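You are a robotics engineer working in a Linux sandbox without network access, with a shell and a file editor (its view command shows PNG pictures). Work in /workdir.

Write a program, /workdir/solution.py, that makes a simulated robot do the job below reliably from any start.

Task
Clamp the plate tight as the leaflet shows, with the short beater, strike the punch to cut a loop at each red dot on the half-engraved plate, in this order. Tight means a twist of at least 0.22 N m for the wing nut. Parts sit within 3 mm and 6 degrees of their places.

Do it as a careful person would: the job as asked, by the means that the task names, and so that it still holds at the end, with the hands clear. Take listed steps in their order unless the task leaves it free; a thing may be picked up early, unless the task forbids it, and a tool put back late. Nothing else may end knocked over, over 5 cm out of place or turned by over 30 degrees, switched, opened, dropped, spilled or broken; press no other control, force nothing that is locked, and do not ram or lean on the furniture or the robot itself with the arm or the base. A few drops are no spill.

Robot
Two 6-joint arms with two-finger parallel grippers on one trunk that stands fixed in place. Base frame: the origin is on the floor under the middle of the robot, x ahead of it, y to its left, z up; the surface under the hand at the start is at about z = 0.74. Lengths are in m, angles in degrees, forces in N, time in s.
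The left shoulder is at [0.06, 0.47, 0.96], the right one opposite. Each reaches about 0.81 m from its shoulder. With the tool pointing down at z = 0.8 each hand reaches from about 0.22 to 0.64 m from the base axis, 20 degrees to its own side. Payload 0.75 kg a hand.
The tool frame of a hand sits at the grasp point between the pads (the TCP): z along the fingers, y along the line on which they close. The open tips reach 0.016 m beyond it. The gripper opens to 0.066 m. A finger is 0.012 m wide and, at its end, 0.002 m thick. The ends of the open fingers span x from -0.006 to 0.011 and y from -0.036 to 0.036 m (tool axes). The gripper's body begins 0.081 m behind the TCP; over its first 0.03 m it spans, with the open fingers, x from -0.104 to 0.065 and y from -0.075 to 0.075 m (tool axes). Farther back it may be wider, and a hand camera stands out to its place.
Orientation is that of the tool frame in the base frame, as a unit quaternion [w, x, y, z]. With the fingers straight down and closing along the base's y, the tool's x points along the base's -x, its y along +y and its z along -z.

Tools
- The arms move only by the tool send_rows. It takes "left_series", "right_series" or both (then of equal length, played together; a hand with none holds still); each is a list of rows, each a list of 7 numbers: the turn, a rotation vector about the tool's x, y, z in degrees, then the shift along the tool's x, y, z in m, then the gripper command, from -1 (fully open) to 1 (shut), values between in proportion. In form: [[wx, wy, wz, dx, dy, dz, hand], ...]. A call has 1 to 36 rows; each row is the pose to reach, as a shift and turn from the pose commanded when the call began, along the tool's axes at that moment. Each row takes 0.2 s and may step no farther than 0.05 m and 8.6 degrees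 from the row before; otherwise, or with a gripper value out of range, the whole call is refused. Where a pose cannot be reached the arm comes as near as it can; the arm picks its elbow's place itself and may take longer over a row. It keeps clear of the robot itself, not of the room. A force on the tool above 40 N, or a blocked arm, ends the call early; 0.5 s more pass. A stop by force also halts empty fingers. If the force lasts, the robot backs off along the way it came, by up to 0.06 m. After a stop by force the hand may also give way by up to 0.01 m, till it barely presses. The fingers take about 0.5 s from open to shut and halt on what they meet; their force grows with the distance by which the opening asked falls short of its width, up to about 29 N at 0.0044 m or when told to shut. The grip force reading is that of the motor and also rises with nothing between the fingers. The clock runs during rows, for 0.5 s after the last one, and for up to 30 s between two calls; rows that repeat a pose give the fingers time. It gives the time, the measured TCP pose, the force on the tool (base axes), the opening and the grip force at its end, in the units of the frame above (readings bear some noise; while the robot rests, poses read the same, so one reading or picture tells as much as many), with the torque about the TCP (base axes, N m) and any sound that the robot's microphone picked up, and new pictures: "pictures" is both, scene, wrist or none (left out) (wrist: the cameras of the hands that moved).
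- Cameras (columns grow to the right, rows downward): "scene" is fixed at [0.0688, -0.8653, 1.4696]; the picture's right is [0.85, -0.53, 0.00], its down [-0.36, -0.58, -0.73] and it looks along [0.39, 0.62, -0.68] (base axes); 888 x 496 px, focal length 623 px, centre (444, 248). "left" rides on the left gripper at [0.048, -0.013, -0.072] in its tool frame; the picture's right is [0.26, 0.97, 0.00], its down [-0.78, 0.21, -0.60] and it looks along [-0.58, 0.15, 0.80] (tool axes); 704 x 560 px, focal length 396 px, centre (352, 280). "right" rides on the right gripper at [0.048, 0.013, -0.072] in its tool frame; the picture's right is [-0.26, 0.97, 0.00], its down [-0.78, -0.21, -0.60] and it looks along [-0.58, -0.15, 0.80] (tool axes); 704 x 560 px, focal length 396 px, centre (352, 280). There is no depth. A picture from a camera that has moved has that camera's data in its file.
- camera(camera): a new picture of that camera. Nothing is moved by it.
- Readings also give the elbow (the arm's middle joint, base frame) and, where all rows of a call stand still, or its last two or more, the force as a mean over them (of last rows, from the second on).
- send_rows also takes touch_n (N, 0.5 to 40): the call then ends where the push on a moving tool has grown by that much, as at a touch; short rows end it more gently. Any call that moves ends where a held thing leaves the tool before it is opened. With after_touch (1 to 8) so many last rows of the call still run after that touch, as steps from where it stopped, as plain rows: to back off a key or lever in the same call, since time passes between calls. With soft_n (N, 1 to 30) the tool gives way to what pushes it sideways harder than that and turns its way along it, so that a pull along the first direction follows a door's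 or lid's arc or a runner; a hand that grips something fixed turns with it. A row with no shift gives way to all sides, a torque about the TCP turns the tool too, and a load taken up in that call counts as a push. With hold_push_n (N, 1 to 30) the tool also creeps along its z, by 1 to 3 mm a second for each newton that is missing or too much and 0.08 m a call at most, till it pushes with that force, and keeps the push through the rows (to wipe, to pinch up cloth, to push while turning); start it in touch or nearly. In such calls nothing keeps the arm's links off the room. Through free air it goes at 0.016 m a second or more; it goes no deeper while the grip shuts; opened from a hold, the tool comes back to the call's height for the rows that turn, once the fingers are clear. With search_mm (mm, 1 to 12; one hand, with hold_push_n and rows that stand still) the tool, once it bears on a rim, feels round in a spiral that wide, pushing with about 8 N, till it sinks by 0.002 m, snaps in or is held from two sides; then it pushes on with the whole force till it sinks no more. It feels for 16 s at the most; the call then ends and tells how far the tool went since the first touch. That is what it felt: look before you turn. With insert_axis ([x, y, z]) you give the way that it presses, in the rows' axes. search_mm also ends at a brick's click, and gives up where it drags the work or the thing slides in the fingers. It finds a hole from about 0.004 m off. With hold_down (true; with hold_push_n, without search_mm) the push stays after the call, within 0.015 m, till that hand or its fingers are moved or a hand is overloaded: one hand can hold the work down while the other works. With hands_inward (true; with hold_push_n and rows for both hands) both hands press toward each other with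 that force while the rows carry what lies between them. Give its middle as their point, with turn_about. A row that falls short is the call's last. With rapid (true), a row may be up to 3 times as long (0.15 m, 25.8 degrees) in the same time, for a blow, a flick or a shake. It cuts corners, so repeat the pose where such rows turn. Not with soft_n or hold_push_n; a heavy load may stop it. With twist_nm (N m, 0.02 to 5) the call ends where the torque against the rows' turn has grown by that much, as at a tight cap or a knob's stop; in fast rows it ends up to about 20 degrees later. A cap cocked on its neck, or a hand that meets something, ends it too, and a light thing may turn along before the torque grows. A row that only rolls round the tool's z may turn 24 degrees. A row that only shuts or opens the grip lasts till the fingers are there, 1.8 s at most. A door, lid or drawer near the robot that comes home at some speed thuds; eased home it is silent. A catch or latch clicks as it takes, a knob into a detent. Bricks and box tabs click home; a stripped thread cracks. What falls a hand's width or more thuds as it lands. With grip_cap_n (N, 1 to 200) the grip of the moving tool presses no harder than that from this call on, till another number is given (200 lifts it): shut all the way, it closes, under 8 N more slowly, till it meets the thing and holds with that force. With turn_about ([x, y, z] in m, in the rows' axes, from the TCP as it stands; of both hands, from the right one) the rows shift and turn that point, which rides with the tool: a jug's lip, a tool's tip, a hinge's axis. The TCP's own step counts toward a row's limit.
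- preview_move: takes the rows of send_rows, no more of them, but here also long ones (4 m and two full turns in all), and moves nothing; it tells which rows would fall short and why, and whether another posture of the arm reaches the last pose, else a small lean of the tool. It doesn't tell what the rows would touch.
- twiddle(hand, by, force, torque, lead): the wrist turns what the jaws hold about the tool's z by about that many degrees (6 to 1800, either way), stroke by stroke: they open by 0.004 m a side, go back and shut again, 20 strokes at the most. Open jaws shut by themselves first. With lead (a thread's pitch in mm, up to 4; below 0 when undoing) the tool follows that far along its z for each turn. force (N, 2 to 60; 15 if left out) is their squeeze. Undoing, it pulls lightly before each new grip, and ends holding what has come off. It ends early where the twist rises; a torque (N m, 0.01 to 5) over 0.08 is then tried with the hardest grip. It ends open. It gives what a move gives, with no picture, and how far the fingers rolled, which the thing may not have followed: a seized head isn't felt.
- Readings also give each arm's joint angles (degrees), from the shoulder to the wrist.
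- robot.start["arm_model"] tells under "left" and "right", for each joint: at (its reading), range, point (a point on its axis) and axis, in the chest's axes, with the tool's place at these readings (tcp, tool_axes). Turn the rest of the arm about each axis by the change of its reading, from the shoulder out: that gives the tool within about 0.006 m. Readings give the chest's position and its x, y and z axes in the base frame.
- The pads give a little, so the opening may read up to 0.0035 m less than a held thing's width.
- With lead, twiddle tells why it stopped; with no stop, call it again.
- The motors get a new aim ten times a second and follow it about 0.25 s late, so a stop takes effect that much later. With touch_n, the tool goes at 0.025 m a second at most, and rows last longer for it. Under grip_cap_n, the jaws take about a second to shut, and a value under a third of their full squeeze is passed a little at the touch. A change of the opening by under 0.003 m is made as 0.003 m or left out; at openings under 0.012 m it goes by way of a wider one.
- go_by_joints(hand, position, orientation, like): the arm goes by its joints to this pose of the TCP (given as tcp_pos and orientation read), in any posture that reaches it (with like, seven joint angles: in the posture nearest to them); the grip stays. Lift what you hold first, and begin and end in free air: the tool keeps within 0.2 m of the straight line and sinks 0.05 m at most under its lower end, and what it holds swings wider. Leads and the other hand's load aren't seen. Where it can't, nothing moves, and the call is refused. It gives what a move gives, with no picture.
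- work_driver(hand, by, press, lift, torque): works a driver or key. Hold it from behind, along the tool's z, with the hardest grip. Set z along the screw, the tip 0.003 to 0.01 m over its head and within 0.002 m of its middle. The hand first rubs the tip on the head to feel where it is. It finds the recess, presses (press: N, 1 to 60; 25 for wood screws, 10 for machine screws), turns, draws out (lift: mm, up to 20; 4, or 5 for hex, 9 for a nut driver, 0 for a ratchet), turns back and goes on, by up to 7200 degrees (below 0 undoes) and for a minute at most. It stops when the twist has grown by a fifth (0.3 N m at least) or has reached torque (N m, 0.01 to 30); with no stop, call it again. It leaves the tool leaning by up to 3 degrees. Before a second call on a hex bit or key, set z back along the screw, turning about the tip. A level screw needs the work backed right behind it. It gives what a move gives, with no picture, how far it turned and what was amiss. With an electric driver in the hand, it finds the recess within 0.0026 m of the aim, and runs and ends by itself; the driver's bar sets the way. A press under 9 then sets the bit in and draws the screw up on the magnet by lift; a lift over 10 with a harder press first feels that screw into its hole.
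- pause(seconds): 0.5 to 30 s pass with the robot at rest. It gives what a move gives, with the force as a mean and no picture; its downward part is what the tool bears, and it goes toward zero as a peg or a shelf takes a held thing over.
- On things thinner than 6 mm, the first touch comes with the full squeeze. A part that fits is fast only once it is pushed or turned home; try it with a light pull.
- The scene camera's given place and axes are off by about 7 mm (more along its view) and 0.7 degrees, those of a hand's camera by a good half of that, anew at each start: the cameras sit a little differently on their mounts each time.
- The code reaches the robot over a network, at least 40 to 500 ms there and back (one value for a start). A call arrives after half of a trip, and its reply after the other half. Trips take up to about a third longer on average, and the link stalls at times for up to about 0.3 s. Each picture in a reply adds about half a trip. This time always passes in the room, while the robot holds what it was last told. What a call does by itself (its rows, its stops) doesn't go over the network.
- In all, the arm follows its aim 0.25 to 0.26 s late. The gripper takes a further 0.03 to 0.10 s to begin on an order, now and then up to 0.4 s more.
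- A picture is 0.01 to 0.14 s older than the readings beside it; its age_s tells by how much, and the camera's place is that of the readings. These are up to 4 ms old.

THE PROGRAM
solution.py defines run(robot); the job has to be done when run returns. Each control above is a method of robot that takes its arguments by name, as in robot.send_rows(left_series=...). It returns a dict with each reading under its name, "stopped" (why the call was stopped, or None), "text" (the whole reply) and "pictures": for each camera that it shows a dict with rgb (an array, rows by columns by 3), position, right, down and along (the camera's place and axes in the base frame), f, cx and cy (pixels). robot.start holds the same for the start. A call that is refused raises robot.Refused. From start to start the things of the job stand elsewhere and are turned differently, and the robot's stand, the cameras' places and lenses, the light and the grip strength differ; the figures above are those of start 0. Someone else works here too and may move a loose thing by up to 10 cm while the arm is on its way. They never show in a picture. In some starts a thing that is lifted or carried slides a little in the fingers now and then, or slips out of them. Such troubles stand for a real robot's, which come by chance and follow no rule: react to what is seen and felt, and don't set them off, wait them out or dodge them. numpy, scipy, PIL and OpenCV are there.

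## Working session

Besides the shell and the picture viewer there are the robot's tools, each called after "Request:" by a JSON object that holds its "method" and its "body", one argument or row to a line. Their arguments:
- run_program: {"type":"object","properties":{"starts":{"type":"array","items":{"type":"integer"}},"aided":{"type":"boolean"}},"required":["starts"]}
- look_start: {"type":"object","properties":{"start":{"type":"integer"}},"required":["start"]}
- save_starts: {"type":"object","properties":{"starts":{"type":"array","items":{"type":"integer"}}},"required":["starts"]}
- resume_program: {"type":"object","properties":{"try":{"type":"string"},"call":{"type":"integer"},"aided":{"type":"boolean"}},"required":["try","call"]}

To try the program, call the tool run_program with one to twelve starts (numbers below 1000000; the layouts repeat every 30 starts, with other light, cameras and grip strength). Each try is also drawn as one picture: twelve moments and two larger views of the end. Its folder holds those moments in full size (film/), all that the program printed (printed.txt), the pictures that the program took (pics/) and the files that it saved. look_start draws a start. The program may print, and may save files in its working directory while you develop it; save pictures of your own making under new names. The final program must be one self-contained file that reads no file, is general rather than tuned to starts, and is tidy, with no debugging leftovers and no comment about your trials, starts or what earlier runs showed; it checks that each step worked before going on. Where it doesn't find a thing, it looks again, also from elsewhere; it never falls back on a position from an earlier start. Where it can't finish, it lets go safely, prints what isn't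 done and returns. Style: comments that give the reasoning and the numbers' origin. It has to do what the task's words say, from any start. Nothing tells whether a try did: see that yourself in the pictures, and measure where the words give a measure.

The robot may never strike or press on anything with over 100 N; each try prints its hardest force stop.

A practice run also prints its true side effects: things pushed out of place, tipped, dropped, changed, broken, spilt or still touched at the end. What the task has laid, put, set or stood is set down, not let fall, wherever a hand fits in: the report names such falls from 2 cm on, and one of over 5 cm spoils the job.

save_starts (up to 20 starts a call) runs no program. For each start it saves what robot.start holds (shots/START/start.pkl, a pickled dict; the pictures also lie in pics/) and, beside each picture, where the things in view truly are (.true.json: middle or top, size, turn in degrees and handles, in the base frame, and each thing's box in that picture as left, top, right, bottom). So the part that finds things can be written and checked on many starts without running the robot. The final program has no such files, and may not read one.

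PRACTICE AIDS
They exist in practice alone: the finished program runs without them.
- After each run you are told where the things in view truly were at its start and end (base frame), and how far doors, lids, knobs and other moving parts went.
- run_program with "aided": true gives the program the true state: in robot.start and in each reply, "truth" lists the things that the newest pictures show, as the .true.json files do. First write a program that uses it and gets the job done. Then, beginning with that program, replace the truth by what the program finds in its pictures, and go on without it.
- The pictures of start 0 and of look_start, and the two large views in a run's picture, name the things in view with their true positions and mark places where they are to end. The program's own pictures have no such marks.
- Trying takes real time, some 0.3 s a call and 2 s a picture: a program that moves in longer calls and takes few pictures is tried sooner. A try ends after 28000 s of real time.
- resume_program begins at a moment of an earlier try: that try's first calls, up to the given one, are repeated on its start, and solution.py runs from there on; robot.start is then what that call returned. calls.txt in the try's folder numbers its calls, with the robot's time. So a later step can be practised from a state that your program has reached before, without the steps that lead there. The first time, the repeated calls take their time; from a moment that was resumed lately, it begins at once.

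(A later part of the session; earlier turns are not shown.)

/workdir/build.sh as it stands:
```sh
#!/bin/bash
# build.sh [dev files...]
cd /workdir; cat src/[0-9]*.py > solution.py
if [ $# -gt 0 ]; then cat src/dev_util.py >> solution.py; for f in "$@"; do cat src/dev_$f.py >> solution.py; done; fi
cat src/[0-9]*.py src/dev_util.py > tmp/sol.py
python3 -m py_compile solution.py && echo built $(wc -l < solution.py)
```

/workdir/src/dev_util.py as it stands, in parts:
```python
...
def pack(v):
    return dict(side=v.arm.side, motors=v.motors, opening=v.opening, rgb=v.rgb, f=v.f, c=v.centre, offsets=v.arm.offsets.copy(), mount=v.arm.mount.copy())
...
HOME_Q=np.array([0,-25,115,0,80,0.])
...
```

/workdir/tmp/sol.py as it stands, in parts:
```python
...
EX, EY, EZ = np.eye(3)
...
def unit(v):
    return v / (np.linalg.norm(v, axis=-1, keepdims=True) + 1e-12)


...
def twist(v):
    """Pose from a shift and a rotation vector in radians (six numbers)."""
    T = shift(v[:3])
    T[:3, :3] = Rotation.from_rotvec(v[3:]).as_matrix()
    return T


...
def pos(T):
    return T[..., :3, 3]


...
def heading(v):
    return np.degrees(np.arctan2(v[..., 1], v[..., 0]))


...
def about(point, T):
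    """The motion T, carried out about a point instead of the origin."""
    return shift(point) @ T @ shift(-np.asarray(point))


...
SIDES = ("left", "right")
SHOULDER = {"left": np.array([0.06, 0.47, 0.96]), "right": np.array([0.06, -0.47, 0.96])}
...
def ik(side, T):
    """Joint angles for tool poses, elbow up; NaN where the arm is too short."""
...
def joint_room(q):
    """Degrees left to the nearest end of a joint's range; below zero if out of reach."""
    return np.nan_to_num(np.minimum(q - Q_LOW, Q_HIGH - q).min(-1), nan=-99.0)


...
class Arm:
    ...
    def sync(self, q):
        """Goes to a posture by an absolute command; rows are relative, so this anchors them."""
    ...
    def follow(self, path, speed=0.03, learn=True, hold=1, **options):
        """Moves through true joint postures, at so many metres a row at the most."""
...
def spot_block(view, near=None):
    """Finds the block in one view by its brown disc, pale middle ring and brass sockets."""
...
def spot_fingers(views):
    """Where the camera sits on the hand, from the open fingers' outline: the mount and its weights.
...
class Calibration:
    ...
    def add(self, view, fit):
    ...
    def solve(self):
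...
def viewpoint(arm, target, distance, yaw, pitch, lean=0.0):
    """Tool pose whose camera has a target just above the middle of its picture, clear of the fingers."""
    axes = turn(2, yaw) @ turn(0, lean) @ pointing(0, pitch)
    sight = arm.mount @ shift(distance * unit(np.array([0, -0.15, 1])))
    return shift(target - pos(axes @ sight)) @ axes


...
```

```bash
cd /workdir; cat > src/dev_survey.py <<'E'
def run(robot):
    arms={s:Arm(robot,s) for s in SIDES}; cal=Calibration(arms); V=[]; truth={}
    def look(a):
        v=a.look(); V.append(v)
        for t in a.reply.get('truth',[]): truth[(t['name'],tuple(t['centre']))]=t
        return v
    for t in robot.start.get('truth',[]): truth[(t['name'],tuple(t['centre']))]=t
    for s,a in arms.items(): a.sync(HOME_Q)
    for s,sg in (('right',1),('left',-1)):
        a=arms[s]; n0=len(V)
        for yaw,pitch,lean,d in ((25,-5,0,.40),(-10,5,10,.30),(120,-10,-20,.27),(45,15,-10,.24),(-35,-15,15,.27)):
            tgt=np.array([.47,-.03,.77]) if cal.block is None else pos(cal.block)
            for k in range(12):
                T=viewpoint(a,tgt,d,yaw*sg,pitch,lean*sg); 
                rad=unit((tgt-SHOULDER[s])*[1,1,0]); T=about(tgt,twist(np.r_[0,0,0,np.radians(-4*k)*np.cross(EZ,rad)]))@T
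                q=ik(s,T)
                if joint_room(q)>3: break
            if joint_room(q)<0: continue
            a.follow([q],0.044); v=look(a)
            f=spot_block(v,None if cal.block is None else pos(cal.block))
            if f: cal.add(v,f)
        m=spot_fingers(V[n0:])
        if m: cal.mounts[s]=m; cal.solve()
        else: print('no fingers')
        for x,y in (((.66,.15),(.68,.34),(.62,.52),(.40,.54),(.40,.36),(.36,.18)) if s=='right' else ((.64,.18),(.64,.38),(.44,.44),(.40,.22))):
            for pitch in range(-15,40,3):
                tg=np.array([x,-sg*y,.75]); T=viewpoint(a,tg,.36,heading(tg-SHOULDER[s]),pitch); q=ik(s,T)
                if joint_room(q)>3: break
            if joint_room(q)<0: continue
            a.follow([q],0.044); look(a)
        if s=='right': a.follow([HOME_Q],0.044)
    print(len(cal.sightings),cal.misfit.round(2),cal.x[:4]*[1e3,1e3,1e3,1])
    pickle.dump(dict(views=[pack(v) for v in V],cal={s:(a.offsets,a.mount) for s,a in arms.items()},block=cal.block,truth=list(truth.values())),open('survey.pkl','wb'))
E
./build.sh survey; df -h /workdir | tail -1
```

```text
built 1075
/dev/vda        252G  2.3G   79G   3% /
```

Request:
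{"method": "run_program", "body": {
  "starts": [60,61,62,63,64,65,66,67,68,69],
  "aided": true
}}

```text
start 60: the program ran to its end; ended at 105 s after 43 calls; force stops 0; side effects: none; picture: runs/013_start60/film.png
truly, at the start (base frame, m): round anvil middle [0.483, 0.41, 0.749], turned 123.0 degrees; leather ring middle [0.564, 0.164, 0.749], turned -102.0 degrees; half-engraved plate middle [0.346, 0.258, 0.754], turned 12.0 degrees; heel post middle [0.38, -0.269, 0.76], turned 9.0 degrees; clamp strap middle [0.64, -0.111, 0.746], turned -93.0 degrees; heel post middle [0.537, -0.372, 0.76], turned -109.0 degrees; clamp strap middle [0.428, -0.374, 0.746], turned -41.0 degrees; heel post middle [0.569, -0.452, 0.76], turned 179.0 degrees; clamp strap middle [0.637, -0.264, 0.746], turned 113.0 degrees; wing nut middle [0.639, -0.187, 0.747], turned -19.0 degrees; wing nut middle [0.269, -0.146, 0.747], turned 73.0 degrees; short beater middle [0.464, -0.569, 0.762], turned -176.0 degrees
truly, at the end (base frame, m): round anvil middle [0.483, 0.41, 0.749], turned 123.0 degrees; leather ring middle [0.564, 0.164, 0.749], turned -102.0 degrees; half-engraved plate middle [0.346, 0.258, 0.754], turned 12.0 degrees; heel post middle [0.38, -0.269, 0.76], turned 9.0 degrees; clamp strap middle [0.64, -0.111, 0.746], turned -93.0 degrees; heel post middle [0.537, -0.372, 0.76], turned -109.0 degrees; clamp strap middle [0.428, -0.374, 0.746], turned -41.0 degrees; heel post middle [0.569, -0.452, 0.76], turned 179.0 degrees; clamp strap middle [0.637, -0.264, 0.746], turned 113.0 degrees; wing nut middle [0.639, -0.187, 0.747], turned -19.0 degrees; wing nut middle [0.269, -0.146, 0.747], turned 73.0 degrees; wing nut middle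 [0.535, -0.246, 0.747], turned -152.0 degrees; short beater middle [0.464, -0.569, 0.762], turned -176.0 degrees; teal punch middle [0.669, 0.343, 0.806], turned -96.0 degrees; punch stand middle [0.67, 0.346, 0.761], turned -96.0 degrees
10 0.74 [450.38 -61.59 770.38  -0.56]

start 61: the program ran to its end; ended at 86 s after 43 calls; force stops 0; side effects: none; picture: runs/013_start61/film.png
truly, at the start (base frame, m): round anvil middle [0.417, 0.453, 0.749], turned -31.0 degrees; leather ring middle [0.619, 0.245, 0.749], turned -95.0 degrees; half-engraved plate middle [0.355, 0.283, 0.754], turned -86.0 degrees; heel post middle [0.444, -0.333, 0.76], turned -159.0 degrees; clamp strap middle [0.611, -0.185, 0.746], turned 166.0 degrees; heel post middle [0.489, -0.391, 0.76], turned -163.0 degrees; clamp strap middle [0.596, -0.394, 0.746], turned 93.0 degrees; heel post middle [0.45, -0.209, 0.76], turned 127.0 degrees; clamp strap middle [0.377, -0.21, 0.746], turned 131.0 degrees; wing nut middle [0.305, -0.162, 0.747], turned 159.0 degrees; wing nut middle [0.539, -0.281, 0.747], turned -21.0 degrees; wing nut middle [0.303, -0.249, 0.747], turned -102.0 degrees; short beater middle [0.439, -0.469, 0.762], turned 7.0 degrees
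truly, at the end (base frame, m): round anvil middle [0.417, 0.453, 0.749], turned -31.0 degrees; leather ring middle [0.619, 0.245, 0.749], turned -95.0 degrees; half-engraved plate middle [0.355, 0.283, 0.754], turned -86.0 degrees; heel post middle [0.444, -0.333, 0.76], turned -159.0 degrees; clamp strap middle [0.611, -0.185, 0.746], turned 166.0 degrees; heel post middle [0.489, -0.391, 0.76], turned -163.0 degrees; clamp strap middle [0.596, -0.394, 0.746], turned 93.0 degrees; heel post middle [0.45, -0.209, 0.76], turned 127.0 degrees; clamp strap middle [0.377, -0.21, 0.746], turned 131.0 degrees; wing nut middle [0.539, -0.281, 0.747], turned -21.0 degrees; wing nut middle [0.303, -0.249, 0.747], turned -102.0 degrees; short beater middle [0.439, -0.469, 0.762], turned 7.0 degrees; teal punch middle [0.649, 0.387, 0.806], turned -91.0 degrees; punch stand middle [0.65, 0.39, 0.761], turned -91.0 degrees
10 0.55 [458.11  -7.07 769.99   0.24]

start 62: the program ran to its end; ended at 98 s after 43 calls; force stops 0; side effects: none; picture: runs/013_start62/film.png
truly, at the start (base frame, m): round anvil middle [0.478, 0.381, 0.749], turned 15.0 degrees; leather ring middle [0.54, 0.205, 0.749], turned -90.0 degrees; half-engraved plate middle [0.358, 0.237, 0.754], turned -94.0 degrees; heel post middle [0.443, -0.325, 0.76], turned 179.0 degrees; clamp strap middle [0.38, -0.388, 0.746], turned -17.0 degrees; heel post middle [0.602, -0.413, 0.76], turned 138.0 degrees; clamp strap middle [0.276, -0.3, 0.746], turned -146.0 degrees; heel post middle [0.521, -0.253, 0.76], turned -28.0 degrees; clamp strap middle [0.651, -0.332, 0.746], turned -176.0 degrees; wing nut middle [0.27, 0.029, 0.747], turned -79.0 degrees; wing nut middle [0.401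, -0.248, 0.747], turned 142.0 degrees; short beater middle [0.449, -0.521, 0.762], turned -5.0 degrees; leaflet middle [0.74, -0.043, 0.873], turned -94.0 degrees
truly, at the end (base frame, m): round anvil middle [0.478, 0.381, 0.749], turned 15.0 degrees; leather ring middle [0.54, 0.205, 0.749], turned -90.0 degrees; half-engraved plate middle [0.358, 0.237, 0.754], turned -94.0 degrees; heel post middle [0.443, -0.325, 0.76], turned 179.0 degrees; clamp strap middle [0.38, -0.388, 0.746], turned -17.0 degrees; heel post middle [0.602, -0.413, 0.76], turned 138.0 degrees; clamp strap middle [0.276, -0.3, 0.746], turned -146.0 degrees; heel post middle [0.521, -0.253, 0.76], turned -28.0 degrees; clamp strap middle [0.651, -0.332, 0.746], turned -176.0 degrees; wing nut middle [0.544, -0.312, 0.747], turned -179.0 degrees; wing nut middle [0.27, 0.029, 0.747], turned -79.0 degrees; wing nut middle [0.401, -0.248, 0.747], turned 142.0 degrees; short beater middle [0.449, -0.521, 0.762], turned -5.0 degrees; teal punch middle [0.649, 0.364, 0.806], turned -112.0 degrees; punch stand middle [0.651, 0.366, 0.761], turned -112.0 degrees
10 1.18 [460.66 -59.33 770.16   0.73]

start 63: the program ran to its end; ended at 93 s after 43 calls; force stops 0; side effects: none; picture: runs/013_start63/film.png
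truly, at the start (base frame, m): round anvil middle [0.435, 0.3, 0.749], turned -37.0 degrees; leather ring middle [0.567, 0.141, 0.749], turned 84.0 degrees; half-engraved plate middle [0.373, 0.155, 0.754], turned -179.0 degrees; heel post middle [0.495, -0.354, 0.76], turned 177.0 degrees; clamp strap middle [0.621, -0.314, 0.746], turned -20.0 degrees; heel post middle [0.454, -0.556, 0.76], turned -47.0 degrees; clamp strap middle [0.345, -0.325, 0.746], turned -19.0 degrees; heel post middle [0.556, -0.345, 0.76], turned 172.0 degrees; clamp strap middle [0.332, -0.219, 0.746], turned 50.0 degrees; wing nut middle [0.723, -0.477, 0.747], turned 119.0 degrees; wing nut middle [0.569, -0.605, 0.747], turned 134.0 degrees; wing nut middle [0.684, -0.164, 0.747], turned -104.0 degrees; short beater middle [0.496, -0.446, 0.762], turned 3.0 degrees; teal punch middle [0.552, 0.286, 0.806], turned -107.0 degrees; punch stand middle [0.554, 0.288, 0.761], turned -107.0 degrees
truly, at the end (base frame, m): round anvil middle [0.435, 0.3, 0.749], turned -37.0 degrees; leather ring middle [0.567, 0.141, 0.749], turned 84.0 degrees; half-engraved plate middle [0.373, 0.155, 0.754], turned -179.0 degrees; heel post middle [0.495, -0.354, 0.76], turned 177.0 degrees; clamp strap middle [0.621, -0.314, 0.746], turned -20.0 degrees; heel post middle [0.454, -0.556, 0.76], turned -47.0 degrees; clamp strap middle [0.345, -0.325, 0.746], turned -19.0 degrees; heel post middle [0.556, -0.345, 0.76], turned 172.0 degrees; clamp strap middle [0.332, -0.219, 0.746], turned 50.0 degrees; wing nut middle [0.723, -0.477, 0.747], turned 119.0 degrees; wing nut middle [0.569, -0.605, 0.747], turned 134.0 degrees; wing nut middle [0.684, -0.164, 0.747], turned -104.0 degrees; short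 beater middle [0.496, -0.446, 0.762], turned 3.0 degrees; teal punch middle [0.552, 0.286, 0.806], turned -107.0 degrees; punch stand middle [0.554, 0.288, 0.761], turned -107.0 degrees
10 0.81 [ 507.22 -112.19  770.46   -0.41]

start 64: the program ran to its end; ended at 93 s after 43 calls; force stops 0; side effects: none; picture: runs/013_start64/film.png
truly, at the start (base frame, m): round anvil middle [0.351, 0.33, 0.749], turned 19.0 degrees; leather ring middle [0.563, 0.172, 0.749], turned -100.0 degrees; half-engraved plate middle [0.343, 0.127, 0.754], turned -110.0 degrees; heel post middle [0.387, -0.29, 0.76], turned 10.0 degrees; clamp strap middle [0.453, -0.352, 0.746], turned -105.0 degrees; heel post middle [0.504, -0.264, 0.76], turned -60.0 degrees; clamp strap middle [0.355, -0.428, 0.746], turned -65.0 degrees; heel post middle [0.566, -0.494, 0.76], turned -92.0 degrees; clamp strap middle [0.517, -0.373, 0.746], turned -90.0 degrees; wing nut middle [0.691, -0.462, 0.747], turned -145.0 degrees; wing nut middle [0.325, -0.337, 0.747], turned -153.0 degrees; wing nut middle [0.276, -0.262, 0.747], turned -79.0 degrees; short beater middle [0.51, -0.6, 0.762], turned 163.0 degrees; teal punch middle [0.586, 0.324, 0.806], turned -99.0 degrees; punch stand middle [0.587, 0.327, 0.761], turned -99.0 degrees
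truly, at the end (base frame, m): round anvil middle [0.351, 0.33, 0.749], turned 19.0 degrees; leather ring middle [0.563, 0.172, 0.749], turned -100.0 degrees; half-engraved plate middle [0.343, 0.127, 0.754], turned -110.0 degrees; heel post middle [0.387, -0.29, 0.76], turned 10.0 degrees; clamp strap middle [0.453, -0.352, 0.746], turned -105.0 degrees; heel post middle [0.504, -0.264, 0.76], turned -60.0 degrees; clamp strap middle [0.355, -0.428, 0.746], turned -65.0 degrees; heel post middle [0.566, -0.494, 0.76], turned -92.0 degrees; clamp strap middle [0.517, -0.373, 0.746], turned -90.0 degrees; wing nut middle [0.691, -0.462, 0.747], turned -145.0 degrees; wing nut middle [0.325, -0.337, 0.747], turned -153.0 degrees; wing nut middle [0.276, -0.262, 0.747], turned -79.0 degrees; short beater middle [0.51, -0.6, 0.762], turned 163.0 degrees; teal punch middle [0.586, 0.324, 0.806], turned -99.0 degrees; punch stand middle [0.587, 0.327, 0.761], turned -99.0 degrees
10 1.01 [ 455.68 -105.3   769.99    0.07]

start 65: the program ran to its end; ended at 93 s after 43 calls; force stops 0; side effects: none; picture: runs/013_start65/film.png
truly, at the start (base frame, m): round anvil middle [0.406, 0.318, 0.749], turned -113.0 degrees; leather ring middle [0.579, 0.125, 0.749], turned 95.0 degrees; half-engraved plate middle [0.36, 0.118, 0.754], turned 102.0 degrees; heel post middle [0.324, -0.393, 0.76], turned 135.0 degrees; clamp strap middle [0.413, -0.363, 0.746], turned -155.0 degrees; heel post middle [0.643, -0.125, 0.76], turned -29.0 degrees; clamp strap middle [0.404, -0.595, 0.746], turned 144.0 degrees; heel post middle [0.541, -0.318, 0.76], turned 88.0 degrees; clamp strap middle [0.589, -0.394, 0.746], turned 129.0 degrees; wing nut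 middle [0.397, -0.458, 0.747], turned 163.0 degrees; wing nut middle [0.357, -0.293, 0.747], turned 87.0 degrees; wing nut middle [0.284, -0.295, 0.747], turned -104.0 degrees; short beater middle [0.45, -0.525, 0.762], turned 0.0 degrees; teal punch middle [0.648, 0.264, 0.806], turned -120.0 degrees; punch stand middle [0.649, 0.266, 0.761], turned -120.0 degrees
truly, at the end (base frame, m): round anvil middle [0.406, 0.318, 0.749], turned -113.0 degrees; leather ring middle [0.579, 0.125, 0.749], turned 95.0 degrees; half-engraved plate middle [0.36, 0.118, 0.754], turned 102.0 degrees; heel post middle [0.324, -0.393, 0.76], turned 135.0 degrees; clamp strap middle [0.413, -0.363, 0.746], turned -155.0 degrees; heel post middle [0.643, -0.125, 0.76], turned -29.0 degrees; clamp strap middle [0.404, -0.595, 0.746], turned 144.0 degrees; heel post middle [0.541, -0.318, 0.76], turned 88.0 degrees; clamp strap middle [0.589, -0.394, 0.746], turned 129.0 degrees; wing nut middle [0.397, -0.458, 0.747], turned 163.0 degrees; wing nut middle [0.357, -0.293, 0.747], turned 87.0 degrees; wing nut middle [0.284, -0.295, 0.747], turned -104.0 degrees; short beater middle [0.45, -0.525, 0.762], turned 0.0 degrees; teal punch middle [0.648, 0.264, 0.806], turned -120.0 degrees; punch stand middle [0.649, 0.266, 0.761], turned -120.0 degrees
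9 0.87 [ 458.75 -104.71  770.08    0.48]

start 66: the program ran to its end; ended at 89 s after 43 calls; force stops 0; side effects: none; picture: runs/013_start66/film.png
truly, at the start (base frame, m): round anvil middle [0.445, 0.35, 0.749], turned -6.0 degrees; leather ring middle [0.629, 0.227, 0.749], turned -77.0 degrees; half-engraved plate middle [0.407, 0.198, 0.754], turned 102.0 degrees; heel post middle [0.575, -0.353, 0.76], turned -60.0 degrees; clamp strap middle [0.317, -0.164, 0.746], turned -59.0 degrees; heel post middle [0.325, -0.337, 0.76], turned 65.0 degrees; clamp strap middle [0.652, -0.429, 0.746], turned -27.0 degrees; heel post middle [0.352, -0.402, 0.76], turned -8.0 degrees; clamp strap middle [0.606, -0.245, 0.746], turned -66.0 degrees; wing nut middle [0.398, -0.231, 0.747], turned -117.0 degrees; wing nut middle [0.507, -0.345, 0.747], turned 129.0 degrees; wing nut middle [0.497, -0.284, 0.747], turned 28.0 degrees; short beater middle [0.445, -0.573, 0.762], turned 158.0 degrees
truly, at the end (base frame, m): round anvil middle [0.445, 0.35, 0.749], turned -6.0 degrees; leather ring middle [0.629, 0.227, 0.749], turned -77.0 degrees; half-engraved plate middle [0.407, 0.198, 0.754], turned 102.0 degrees; heel post middle [0.575, -0.353, 0.76], turned -60.0 degrees; clamp strap middle [0.317, -0.164, 0.746], turned -59.0 degrees; heel post middle [0.325, -0.337, 0.76], turned 65.0 degrees; clamp strap middle [0.652, -0.429, 0.746], turned -27.0 degrees; heel post middle [0.352, -0.402, 0.76], turned -8.0 degrees; clamp strap middle [0.606, -0.245, 0.746], turned -66.0 degrees; wing nut middle [0.398, -0.231, 0.747], turned -117.0 degrees; wing nut middle [0.507, -0.345, 0.747], turned 129.0 degrees; wing nut middle [0.497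, -0.284, 0.747], turned 28.0 degrees; short beater middle [0.445, -0.573, 0.762], turned 158.0 degrees; teal punch middle [0.619, 0.361, 0.806], turned -94.0 degrees; punch stand middle [0.62, 0.364, 0.761], turned -94.0 degrees
10 0.95 [503.79 -62.27 770.18  -0.69]

start 67: the program ran to its end; ended at 88 s after 43 calls; force stops 0; side effects: none; picture: runs/013_start67/film.png
truly, at the start (base frame, m): round anvil middle [0.391, 0.434, 0.749], turned 107.0 degrees; leather ring middle [0.577, 0.203, 0.749], turned -108.0 degrees; half-engraved plate middle [0.371, 0.258, 0.754], turned 8.0 degrees; heel post middle [0.466, -0.279, 0.76], turned 128.0 degrees; clamp strap middle [0.317, -0.392, 0.746], turned 57.0 degrees; heel post middle [0.592, -0.341, 0.76], turned -7.0 degrees; clamp strap middle [0.572, -0.262, 0.746], turned 7.0 degrees; heel post middle [0.646, -0.051, 0.76], turned -128.0 degrees; clamp strap middle [0.281, -0.123, 0.746], turned -76.0 degrees; wing nut middle [0.564, -0.193, 0.747], turned -30.0 degrees; wing nut middle [0.382, -0.321, 0.747], turned 49.0 degrees; wing nut middle [0.439, -0.39, 0.747], turned -125.0 degrees; short beater middle [0.577, -0.505, 0.762], turned 165.0 degrees
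truly, at the end (base frame, m): round anvil middle [0.391, 0.434, 0.749], turned 107.0 degrees; leather ring middle [0.577, 0.203, 0.749], turned -108.0 degrees; half-engraved plate middle [0.371, 0.258, 0.754], turned 8.0 degrees; heel post middle [0.466, -0.279, 0.76], turned 128.0 degrees; clamp strap middle [0.317, -0.392, 0.746], turned 57.0 degrees; heel post middle [0.592, -0.341, 0.76], turned -7.0 degrees; clamp strap middle [0.572, -0.262, 0.746], turned 7.0 degrees; heel post middle [0.646, -0.051, 0.76], turned -128.0 degrees; clamp strap middle [0.281, -0.123, 0.746], turned -76.0 degrees; wing nut middle [0.564, -0.193, 0.747], turned -30.0 degrees; wing nut middle [0.382, -0.321, 0.747], turned 49.0 degrees; wing nut middle [0.439, -0.39, 0.747], turned -125.0 degrees; short beater middle [0.577, -0.505, 0.762], turned 165.0 degrees
9 0.63 [455.08  -8.62 770.22  -0.05]

start 68: the program ran to its end; ended at 90 s after 43 calls; force stops 0; side effects: none; picture: runs/013_start68/film.png
truly, at the start (base frame, m): round anvil middle [0.535, 0.466, 0.749], turned 71.0 degrees; leather ring middle [0.573, 0.285, 0.749], turned -89.0 degrees; half-engraved plate middle [0.365, 0.32, 0.754], turned 20.0 degrees; heel post middle [0.439, -0.238, 0.76], turned -141.0 degrees; clamp strap middle [0.512, -0.205, 0.746], turned 96.0 degrees; heel post middle [0.556, -0.138, 0.76], turned 20.0 degrees; clamp strap middle [0.651, -0.105, 0.746], turned 11.0 degrees; heel post middle [0.404, -0.302, 0.76], turned -26.0 degrees; clamp strap middle [0.596, -0.268, 0.746], turned -91.0 degrees; wing nut middle [0.334, -0.197, 0.747], turned 66.0 degrees; wing nut middle [0.343, -0.086, 0.747], turned -81.0 degrees; wing nut middle [0.659, -0.258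, 0.747], turned -88.0 degrees; short beater middle [0.533, -0.459, 0.762], turned -138.0 degrees
truly, at the end (base frame, m): round anvil middle [0.535, 0.466, 0.749], turned 71.0 degrees; leather ring middle [0.573, 0.285, 0.749], turned -89.0 degrees; half-engraved plate middle [0.365, 0.32, 0.754], turned 20.0 degrees; heel post middle [0.439, -0.238, 0.76], turned -141.0 degrees; clamp strap middle [0.512, -0.205, 0.746], turned 96.0 degrees; heel post middle [0.556, -0.138, 0.76], turned 20.0 degrees; clamp strap middle [0.651, -0.105, 0.746], turned 11.0 degrees; heel post middle [0.404, -0.302, 0.76], turned -26.0 degrees; clamp strap middle [0.596, -0.268, 0.746], turned -91.0 degrees; wing nut middle [0.334, -0.197, 0.747], turned 66.0 degrees; wing nut middle [0.343, -0.086, 0.747], turned -81.0 degrees; wing nut middle [0.659, -0.258, 0.747], turned -88.0 degrees; short beater middle [0.533, -0.459, 0.762], turned -138.0 degrees
8 0.8 [503.81  38.61 770.28  -0.39]

start 69: the program ran to its end; ended at 88 s after 43 calls; force stops 0; side effects: none; picture: runs/013_start69/film.png
truly, at the start (base frame, m): round anvil middle [0.479, 0.43, 0.749], turned -86.0 degrees; leather ring middle [0.593, 0.247, 0.749], turned -87.0 degrees; half-engraved plate middle [0.348, 0.26, 0.754], turned -77.0 degrees; heel post middle [0.545, -0.385, 0.76], turned 84.0 degrees; clamp strap middle [0.501, -0.223, 0.746], turned -21.0 degrees; heel post middle [0.452, -0.298, 0.76], turned 178.0 degrees; clamp strap middle [0.356, -0.233, 0.746], turned -141.0 degrees; heel post middle [0.621, -0.107, 0.76], turned -9.0 degrees; clamp strap middle [0.266, -0.172, 0.746], turned 69.0 degrees; wing nut middle [0.467, -0.373, 0.747], turned -65.0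 degrees; wing nut middle [0.297, -0.397, 0.747], turned 81.0 degrees; wing nut middle [0.625, -0.298, 0.747], turned 96.0 degrees; short beater middle [0.381, -0.53, 0.762], turned -27.0 degrees; teal punch middle [0.554, 0.378, 0.806], turned -88.0 degrees
truly, at the end (base frame, m): round anvil middle [0.479, 0.43, 0.749], turned -86.0 degrees; leather ring middle [0.593, 0.247, 0.749], turned -87.0 degrees; half-engraved plate middle [0.348, 0.26, 0.754], turned -77.0 degrees; heel post middle [0.545, -0.385, 0.76], turned 84.0 degrees; clamp strap middle [0.501, -0.223, 0.746], turned -21.0 degrees; heel post middle [0.452, -0.298, 0.76], turned 178.0 degrees; clamp strap middle [0.356, -0.233, 0.746], turned -141.0 degrees; heel post middle [0.621, -0.107, 0.76], turned -9.0 degrees; clamp strap middle [0.266, -0.172, 0.746], turned 69.0 degrees; wing nut middle [0.467, -0.373, 0.747], turned -65.0 degrees; wing nut middle [0.297, -0.397, 0.747], turned 81.0 degrees; wing nut middle [0.625, -0.298, 0.747], turned 96.0 degrees; short beater middle [0.381, -0.53, 0.762], turned -27.0 degrees; teal punch middle [0.554, 0.378, 0.806], turned -88.0 degrees; punch stand middle [0.555, 0.381, 0.761], turned -88.0 degrees
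10 0.7 [450.24  -7.56 770.24   0.41]
```

Request:
{"method": "run_program", "body": {
  "starts": [70,71,72,73,74,75,76,77,78,79],
  "aided": true
}}

```text
start 70: the program ran to its end; ended at 89 s after 43 calls; force stops 0; side effects: none; picture: runs/014_start70/film.png
truly, at the start (base frame, m): round anvil middle [0.371, 0.462, 0.749], turned -168.0 degrees; leather ring middle [0.596, 0.206, 0.749], turned 87.0 degrees; half-engraved plate middle [0.347, 0.27, 0.754], turned -88.0 degrees; heel post middle [0.328, -0.184, 0.76], turned -39.0 degrees; clamp strap middle [0.35, -0.403, 0.746], turned -140.0 degrees; heel post middle [0.394, -0.22, 0.76], turned 40.0 degrees; clamp strap middle [0.619, -0.188, 0.746], turned 7.0 degrees; heel post middle [0.632, -0.07, 0.76], turned 101.0 degrees; clamp strap middle [0.456, -0.317, 0.746], turned 13.0 degrees; wing nut middle [0.461, -0.22, 0.747], turned 2.0 degrees; wing nut middle [0.61, -0.311, 0.747], turned -36.0 degrees; wing nut middle [0.317, -0.134, 0.747], turned 3.0 degrees; short beater middle [0.551, -0.426, 0.762], turned 160.0 degrees; leaflet middle [0.785, -0.115, 0.873], turned -85.0 degrees
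truly, at the end (base frame, m): round anvil middle [0.371, 0.462, 0.749], turned -168.0 degrees; leather ring middle [0.596, 0.206, 0.749], turned 87.0 degrees; half-engraved plate middle [0.347, 0.27, 0.754], turned -88.0 degrees; clamp strap middle [0.35, -0.403, 0.746], turned -140.0 degrees; heel post middle [0.394, -0.22, 0.76], turned 40.0 degrees; clamp strap middle [0.619, -0.188, 0.746], turned 7.0 degrees; heel post middle [0.632, -0.07, 0.76], turned 101.0 degrees; clamp strap middle [0.456, -0.317, 0.746], turned 13.0 degrees; wing nut middle [0.461, -0.22, 0.747], turned 2.0 degrees; wing nut middle [0.61, -0.311, 0.747], turned -36.0 degrees; short beater middle [0.551, -0.426, 0.762], turned 160.0 degrees; teal punch middle [0.604, 0.409, 0.806], turned -111.0 degrees; punch stand middle [0.606, 0.411, 0.761], turned -111.0 degrees
8 0.79 [457.76  -9.75 770.15   0.17]

start 71: the program ran to its end; ended at 86 s after 43 calls; force stops 0; side effects: none; picture: runs/014_start71/film.png
truly, at the start (base frame, m): round anvil middle [0.522, 0.371, 0.749], turned -162.0 degrees; leather ring middle [0.566, 0.201, 0.749], turned -88.0 degrees; half-engraved plate middle [0.376, 0.269, 0.754], turned 89.0 degrees; heel post middle [0.501, -0.404, 0.76], turned -74.0 degrees; clamp strap middle [0.515, -0.294, 0.746], turned 52.0 degrees; heel post middle [0.659, -0.277, 0.76], turned 15.0 degrees; clamp strap middle [0.337, -0.241, 0.746], turned -117.0 degrees; heel post middle [0.666, -0.221, 0.76], turned -144.0 degrees; clamp strap middle [0.638, -0.407, 0.746], turned 51.0 degrees; wing nut middle [0.404, -0.278, 0.747], turned -65.0 degrees; wing nut middle [0.314, -0.115, 0.747], turned -84.0 degrees; wing nut middle [0.358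, -0.368, 0.747], turned -7.0 degrees; short beater middle [0.504, -0.548, 0.762], turned -17.0 degrees
truly, at the end (base frame, m): round anvil middle [0.522, 0.371, 0.749], turned -162.0 degrees; leather ring middle [0.566, 0.201, 0.749], turned -88.0 degrees; half-engraved plate middle [0.376, 0.269, 0.754], turned 89.0 degrees; heel post middle [0.501, -0.404, 0.76], turned -74.0 degrees; clamp strap middle [0.515, -0.294, 0.746], turned 52.0 degrees; heel post middle [0.659, -0.277, 0.76], turned 15.0 degrees; clamp strap middle [0.337, -0.241, 0.746], turned -117.0 degrees; heel post middle [0.666, -0.221, 0.76], turned -144.0 degrees; clamp strap middle [0.638, -0.407, 0.746], turned 51.0 degrees; wing nut middle [0.404, -0.278, 0.747], turned -65.0 degrees; wing nut middle [0.314, -0.115, 0.747], turned -84.0 degrees; wing nut middle [0.358, -0.368, 0.747], turned -7.0 degrees; short beater middle [0.504, -0.548, 0.762], turned -17.0 degrees; teal punch middle [0.609, 0.328, 0.806], turned -98.0 degrees; punch stand middle [0.61, 0.331, 0.761], turned -98.0 degrees
10 0.69 [497.15 -65.73 770.29  -0.55]

start 72: the program ran to its end; ended at 90 s after 43 calls; force stops 0; side effects: none; picture: runs/014_start72/film.png
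truly, at the start (base frame, m): round anvil middle [0.47, 0.368, 0.749], turned 10.0 degrees; leather ring middle [0.612, 0.106, 0.749], turned -103.0 degrees; half-engraved plate middle [0.36, 0.136, 0.754], turned -86.0 degrees; clamp strap middle [0.666, -0.216, 0.746], turned 158.0 degrees; clamp strap middle [0.501, -0.401, 0.746], turned -18.0 degrees; heel post middle [0.347, -0.405, 0.76], turned 143.0 degrees; clamp strap middle [0.582, -0.472, 0.746], turned -139.0 degrees; wing nut middle [0.617, -0.297, 0.747], turned 44.0 degrees; wing nut middle [0.685, -0.498, 0.747], turned -36.0 degrees; wing nut middle [0.271, -0.371, 0.747], turned -76.0 degrees; short beater middle [0.383, -0.593, 0.762], turned 154.0 degrees
truly, at the end (base frame, m): round anvil middle [0.47, 0.368, 0.749], turned 10.0 degrees; leather ring middle [0.612, 0.106, 0.749], turned -103.0 degrees; half-engraved plate middle [0.36, 0.136, 0.754], turned -86.0 degrees; heel post middle [0.369, -0.285, 0.76], turned -18.0 degrees; clamp strap middle [0.666, -0.216, 0.746], turned 158.0 degrees; heel post middle [0.558, -0.328, 0.76], turned -113.0 degrees; clamp strap middle [0.501, -0.401, 0.746], turned -18.0 degrees; heel post middle [0.347, -0.405, 0.76], turned 143.0 degrees; clamp strap middle [0.582, -0.472, 0.746], turned -139.0 degrees; wing nut middle [0.617, -0.297, 0.747], turned 44.0 degrees; wing nut middle [0.685, -0.498, 0.747], turned -36.0 degrees; wing nut middle [0.271, -0.371, 0.747], turned -76.0 degrees; short beater middle [0.383, -0.593, 0.762], turned 154.0 degrees; teal punch middle [0.623, 0.304, 0.806], turned -82.0 degrees; punch stand middle [0.623, 0.306, 0.761], turned -82.0 degrees
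10 0.68 [ 452.76 -111.74  770.76   -0.11]

start 73: the program ran to its end; ended at 86 s after 43 calls; force stops 0; side effects: none; picture: runs/014_start73/film.png
truly, at the start (base frame, m): round anvil middle [0.313, 0.175, 0.749], turned -50.0 degrees; leather ring middle [0.566, 0.311, 0.749], turned -117.0 degrees; half-engraved plate middle [0.351, 0.322, 0.754], turned -91.0 degrees; heel post middle [0.555, -0.118, 0.76], turned 40.0 degrees; clamp strap middle [0.412, -0.156, 0.746], turned 111.0 degrees; heel post middle [0.317, -0.271, 0.76], turned -46.0 degrees; clamp strap middle [0.49, -0.245, 0.746], turned -152.0 degrees; heel post middle [0.288, -0.151, 0.76], turned -42.0 degrees; clamp strap middle [0.579, -0.2, 0.746], turned -166.0 degrees; wing nut middle [0.318, -0.095, 0.747], turned -37.0 degrees; wing nut middle [0.631, -0.044, 0.747], turned 136.0 degrees; wing nut middle [0.416, -0.281, 0.747], turned -3.0 degrees; short beater middle [0.652, -0.424, 0.762], turned 50.0 degrees
truly, at the end (base frame, m): round anvil middle [0.313, 0.175, 0.749], turned -50.0 degrees; leather ring middle [0.566, 0.311, 0.749], turned -117.0 degrees; half-engraved plate middle [0.351, 0.322, 0.754], turned -91.0 degrees; heel post middle [0.555, -0.118, 0.76], turned 40.0 degrees; clamp strap middle [0.412, -0.156, 0.746], turned 111.0 degrees; clamp strap middle [0.49, -0.245, 0.746], turned -152.0 degrees; heel post middle [0.288, -0.151, 0.76], turned -42.0 degrees; clamp strap middle [0.579, -0.2, 0.746], turned -166.0 degrees; wing nut middle [0.318, -0.095, 0.747], turned -37.0 degrees; wing nut middle [0.631, -0.044, 0.747], turned 136.0 degrees; wing nut middle [0.416, -0.281, 0.747], turned -3.0 degrees; short beater middle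 [0.652, -0.424, 0.762], turned 50.0 degrees; teal punch middle [0.556, 0.471, 0.806], turned -52.0 degrees; punch stand middle [0.555, 0.473, 0.761], turned -52.0 degrees
10 0.93 [458.01  45.2  770.18   0.19]

start 74: the program ran to its end; ended at 89 s after 43 calls; force stops 0; side effects: none; picture: runs/014_start74/film.png
truly, at the start (base frame, m): round anvil middle [0.419, 0.518, 0.749], turned -77.0 degrees; leather ring middle [0.632, 0.228, 0.749], turned 171.0 degrees; half-engraved plate middle [0.417, 0.32, 0.754], turned 80.0 degrees; heel post middle [0.341, -0.02, 0.76], turned 130.0 degrees; clamp strap middle [0.471, -0.215, 0.746], turned -2.0 degrees; heel post middle [0.468, -0.487, 0.76], turned -66.0 degrees; clamp strap middle [0.431, -0.294, 0.746], turned 88.0 degrees; heel post middle [0.633, -0.235, 0.76], turned -89.0 degrees; clamp strap middle [0.749, -0.333, 0.746], turned 124.0 degrees; wing nut middle [0.36, -0.272, 0.747], turned -90.0 degrees; wing nut middle [0.544, -0.276, 0.747], turned -61.0 degrees; wing nut middle [0.565, -0.345, 0.747], turned -157.0 degrees; short beater middle [0.5, -0.425, 0.762], turned 0.0 degrees
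truly, at the end (base frame, m): round anvil middle [0.419, 0.518, 0.749], turned -77.0 degrees; leather ring middle [0.632, 0.228, 0.749], turned 171.0 degrees; half-engraved plate middle [0.417, 0.32, 0.754], turned 80.0 degrees; heel post middle [0.341, -0.02, 0.76], turned 130.0 degrees; clamp strap middle [0.471, -0.215, 0.746], turned -2.0 degrees; heel post middle [0.468, -0.487, 0.76], turned -66.0 degrees; clamp strap middle [0.431, -0.294, 0.746], turned 88.0 degrees; heel post middle [0.633, -0.235, 0.76], turned -89.0 degrees; clamp strap middle [0.749, -0.333, 0.746], turned 124.0 degrees; wing nut middle [0.36, -0.272, 0.747], turned -90.0 degrees; wing nut middle [0.544, -0.276, 0.747], turned -61.0 degrees; wing nut middle [0.565, -0.345, 0.747], turned -157.0 degrees; short beater middle [0.5, -0.425, 0.762], turned 0.0 degrees; teal punch middle [0.71, 0.376, 0.806], turned -91.0 degrees
10 0.73 [507.13 -11.81 770.28  -0.37]

start 75: the program ran to its end; ended at 101 s after 43 calls; force stops 0; side effects: none; picture: runs/014_start75/film.png
truly, at the start (base frame, m): round anvil middle [0.524, 0.486, 0.749], turned -100.0 degrees; leather ring middle [0.639, 0.305, 0.749], turned -8.0 degrees; half-engraved plate middle [0.373, 0.343, 0.754], turned -76.0 degrees; heel post middle [0.481, -0.311, 0.76], turned 163.0 degrees; clamp strap middle [0.641, -0.11, 0.746], turned -159.0 degrees; heel post middle [0.56, -0.302, 0.76], turned -51.0 degrees; clamp strap middle [0.407, -0.142, 0.746], turned 155.0 degrees; heel post middle [0.623, -0.288, 0.76], turned -157.0 degrees; clamp strap middle [0.744, -0.266, 0.746], turned 174.0 degrees; wing nut middle [0.338, -0.333, 0.747], turned 12.0 degrees; wing nut middle [0.321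, -0.101, 0.747], turned -44.0 degrees; wing nut middle [0.655, -0.203, 0.747], turned -60.0 degrees; short beater middle [0.512, -0.473, 0.762], turned 36.0 degrees
truly, at the end (base frame, m): round anvil middle [0.524, 0.486, 0.749], turned -100.0 degrees; leather ring middle [0.639, 0.305, 0.749], turned -8.0 degrees; half-engraved plate middle [0.373, 0.343, 0.754], turned -76.0 degrees; heel post middle [0.481, -0.311, 0.76], turned 163.0 degrees; clamp strap middle [0.641, -0.11, 0.746], turned -159.0 degrees; heel post middle [0.56, -0.302, 0.76], turned -51.0 degrees; clamp strap middle [0.407, -0.142, 0.746], turned 155.0 degrees; heel post middle [0.623, -0.288, 0.76], turned -157.0 degrees; clamp strap middle [0.744, -0.266, 0.746], turned 174.0 degrees; wing nut middle [0.338, -0.333, 0.747], turned 12.0 degrees; wing nut middle [0.321, -0.101, 0.747], turned -44.0 degrees; wing nut middle [0.655, -0.203, 0.747], turned -60.0 degrees; short beater middle [0.512, -0.473, 0.762], turned 36.0 degrees
10 0.71 [506.47  36.75 770.09  -0.31]

start 76: the program ran to its end; ended at 85 s after 43 calls; force stops 0; side effects: none; picture: runs/014_start76/film.png
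truly, at the start (base frame, m): round anvil middle [0.371, 0.39, 0.749], turned 174.0 degrees; leather ring middle [0.623, 0.205, 0.749], turned -98.0 degrees; half-engraved plate middle [0.411, 0.251, 0.754], turned -94.0 degrees; heel post middle [0.403, -0.368, 0.76], turned -153.0 degrees; clamp strap middle [0.328, -0.203, 0.746], turned 63.0 degrees; heel post middle [0.544, -0.303, 0.76], turned -145.0 degrees; clamp strap middle [0.68, -0.453, 0.746], turned 30.0 degrees; heel post middle [0.491, -0.26, 0.76], turned 122.0 degrees; clamp strap middle [0.558, -0.244, 0.746], turned 16.0 degrees; wing nut middle [0.409, -0.273, 0.747], turned -95.0 degrees; wing nut middle [0.345, -0.314, 0.747], turned 66.0 degrees; wing nut middle [0.649, -0.228, 0.747], turned -144.0 degrees; short beater middle [0.456, -0.495, 0.762], turned -38.0 degrees; teal punch middle [0.616, 0.345, 0.806], turned -114.0 degrees
truly, at the end (base frame, m): round anvil middle [0.371, 0.39, 0.749], turned 174.0 degrees; leather ring middle [0.623, 0.205, 0.749], turned -98.0 degrees; half-engraved plate middle [0.411, 0.251, 0.754], turned -94.0 degrees; heel post middle [0.403, -0.368, 0.76], turned -153.0 degrees; clamp strap middle [0.328, -0.203, 0.746], turned 63.0 degrees; heel post middle [0.544, -0.303, 0.76], turned -145.0 degrees; clamp strap middle [0.68, -0.453, 0.746], turned 30.0 degrees; heel post middle [0.491, -0.26, 0.76], turned 122.0 degrees; clamp strap middle [0.558, -0.244, 0.746], turned 16.0 degrees; wing nut middle [0.409, -0.273, 0.747], turned -95.0 degrees; wing nut middle [0.345, -0.314, 0.747], turned 66.0 degrees; wing nut middle [0.649, -0.228, 0.747], turned -144.0 degrees; short beater middle [0.456, -0.495, 0.762], turned -38.0 degrees; teal punch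 middle [0.616, 0.345, 0.806], turned -114.0 degrees; punch stand middle [0.618, 0.347, 0.761], turned -114.0 degrees
10 1.0 [501.67 -62.81 770.16  -0.33]

start 77: the program ran to its end; ended at 89 s after 43 calls; force stops 0; side effects: none; picture: runs/014_start77/film.png
truly, at the start (base frame, m): round anvil middle [0.463, 0.384, 0.749], turned 162.0 degrees; leather ring middle [0.543, 0.187, 0.749], turned -88.0 degrees; half-engraved plate middle [0.353, 0.203, 0.754], turned 101.0 degrees; heel post middle [0.632, -0.184, 0.76], turned 152.0 degrees; clamp strap middle [0.271, -0.228, 0.746], turned -135.0 degrees; heel post middle [0.455, -0.314, 0.76], turned -22.0 degrees; clamp strap middle [0.528, -0.443, 0.746], turned -149.0 degrees; heel post middle [0.357, -0.415, 0.76], turned 138.0 degrees; clamp strap middle [0.484, -0.366, 0.746], turned 17.0 degrees; wing nut middle [0.57, -0.291, 0.747], turned 2.0 degrees; wing nut middle [0.316, -0.34, 0.747], turned 2.0 degrees; wing nut middle [0.352, -0.267, 0.747], turned 125.0 degrees; short beater middle [0.448, -0.558, 0.762], turned 160.0 degrees; teal punch middle [0.672, 0.222, 0.806], turned -89.0 degrees
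truly, at the end (base frame, m): round anvil middle [0.463, 0.384, 0.749], turned 162.0 degrees; leather ring middle [0.543, 0.187, 0.749], turned -88.0 degrees; half-engraved plate middle [0.353, 0.203, 0.754], turned 101.0 degrees; heel post middle [0.632, -0.184, 0.76], turned 152.0 degrees; clamp strap middle [0.271, -0.228, 0.746], turned -135.0 degrees; heel post middle [0.455, -0.314, 0.76], turned -22.0 degrees; clamp strap middle [0.528, -0.443, 0.746], turned -149.0 degrees; heel post middle [0.357, -0.415, 0.76], turned 138.0 degrees; clamp strap middle [0.484, -0.366, 0.746], turned 17.0 degrees; wing nut middle [0.57, -0.291, 0.747], turned 2.0 degrees; wing nut middle [0.316, -0.34, 0.747], turned 2.0 degrees; wing nut middle [0.352, -0.267, 0.747], turned 125.0 degrees; short beater middle [0.448, -0.558, 0.762], turned 160.0 degrees; teal punch middle [0.672, 0.222, 0.806], turned -89.0 degrees; punch stand middle [0.673, 0.225, 0.761], turned -89.0 degrees
10 0.83 [ 449.46 -112.03  770.42   -0.51]

start 78: the program ran to its end; ended at 102 s after 43 calls; force stops 0; side effects: none; picture: runs/014_start78/film.png
truly, at the start (base frame, m): round anvil middle [0.488, 0.444, 0.749], turned -14.0 degrees; leather ring middle [0.54, 0.255, 0.749], turned -90.0 degrees; half-engraved plate middle [0.367, 0.21, 0.754], turned -179.0 degrees; heel post middle [0.539, -0.147, 0.76], turned -60.0 degrees; clamp strap middle [0.482, -0.228, 0.746], turned -1.0 degrees; heel post middle [0.541, -0.307, 0.76], turned 177.0 degrees; clamp strap middle [0.324, -0.377, 0.746], turned 84.0 degrees; heel post middle [0.374, -0.214, 0.76], turned 73.0 degrees; clamp strap middle [0.325, -0.245, 0.746], turned -95.0 degrees; wing nut middle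 [0.703, -0.265, 0.747], turned -23.0 degrees; wing nut middle [0.303, -0.169, 0.747], turned -47.0 degrees; wing nut middle [0.569, -0.21, 0.747], turned 167.0 degrees; short beater middle [0.452, -0.448, 0.762], turned 93.0 degrees; leaflet middle [0.758, 0.006, 0.873], turned -83.0 degrees; teal punch middle [0.671, 0.289, 0.806], turned -99.0 degrees
truly, at the end (base frame, m): round anvil middle [0.488, 0.444, 0.749], turned -14.0 degrees; leather ring middle [0.54, 0.255, 0.749], turned -90.0 degrees; half-engraved plate middle [0.367, 0.21, 0.754], turned -179.0 degrees; heel post middle [0.539, -0.147, 0.76], turned -60.0 degrees; clamp strap middle [0.482, -0.228, 0.746], turned -1.0 degrees; heel post middle [0.541, -0.307, 0.76], turned 177.0 degrees; heel post middle [0.374, -0.214, 0.76], turned 73.0 degrees; wing nut middle [0.703, -0.265, 0.747], turned -23.0 degrees; wing nut middle [0.569, -0.21, 0.747], turned 167.0 degrees; short beater middle [0.452, -0.448, 0.762], turned 93.0 degrees; teal punch middle [0.671, 0.289, 0.806], turned -99.0 degrees; punch stand middle [0.672, 0.291, 0.761], turned -99.0 degrees
10 0.73 [455.14  -4.69 770.36   0.73]

start 79: the program ran to its end; ended at 92 s after 43 calls; force stops 0; side effects: none; picture: runs/014_start79/film.png
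truly, at the start (base frame, m): round anvil middle [0.557, 0.473, 0.749], turned -14.0 degrees; leather ring middle [0.601, 0.198, 0.749], turned -87.0 degrees; half-engraved plate middle [0.402, 0.264, 0.754], turned 87.0 degrees; heel post middle [0.325, -0.223, 0.76], turned 94.0 degrees; clamp strap middle [0.457, -0.264, 0.746], turned -24.0 degrees; heel post middle [0.562, -0.288, 0.76], turned -138.0 degrees; clamp strap middle [0.378, -0.262, 0.746], turned 93.0 degrees; heel post middle [0.528, -0.349, 0.76], turned 96.0 degrees; clamp strap middle [0.33, -0.36, 0.746], turned -80.0 degrees; wing nut middle [0.636, -0.33, 0.747], turned -98.0 degrees; wing nut middle [0.456, -0.405, 0.747], turned -55.0 degrees; wing nut middle [0.62, -0.22, 0.747], turned -40.0 degrees; short beater middle [0.434, -0.531, 0.762], turned 31.0 degrees; teal punch middle [0.599, 0.343, 0.806], turned -113.0 degrees
truly, at the end (base frame, m): round anvil middle [0.557, 0.473, 0.749], turned -14.0 degrees; leather ring middle [0.601, 0.198, 0.749], turned -87.0 degrees; half-engraved plate middle [0.402, 0.264, 0.754], turned 87.0 degrees; heel post middle [0.325, -0.223, 0.76], turned 94.0 degrees; clamp strap middle [0.457, -0.264, 0.746], turned -24.0 degrees; heel post middle [0.562, -0.288, 0.76], turned -138.0 degrees; clamp strap middle [0.378, -0.262, 0.746], turned 93.0 degrees; heel post middle [0.528, -0.349, 0.76], turned 96.0 degrees; clamp strap middle [0.33, -0.36, 0.746], turned -80.0 degrees; wing nut middle [0.636, -0.33, 0.747], turned -98.0 degrees; wing nut middle [0.456, -0.405, 0.747], turned -55.0 degrees; wing nut middle [0.62, -0.22, 0.747], turned -40.0 degrees; short beater middle [0.434, -0.531, 0.762], turned 31.0 degrees; teal punch middle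 [0.599, 0.343, 0.806], turned -113.0 degrees; punch stand middle [0.601, 0.345, 0.761], turned -113.0 degrees
8 0.66 [507.99 -64.54 770.15  -0.2 ]
```

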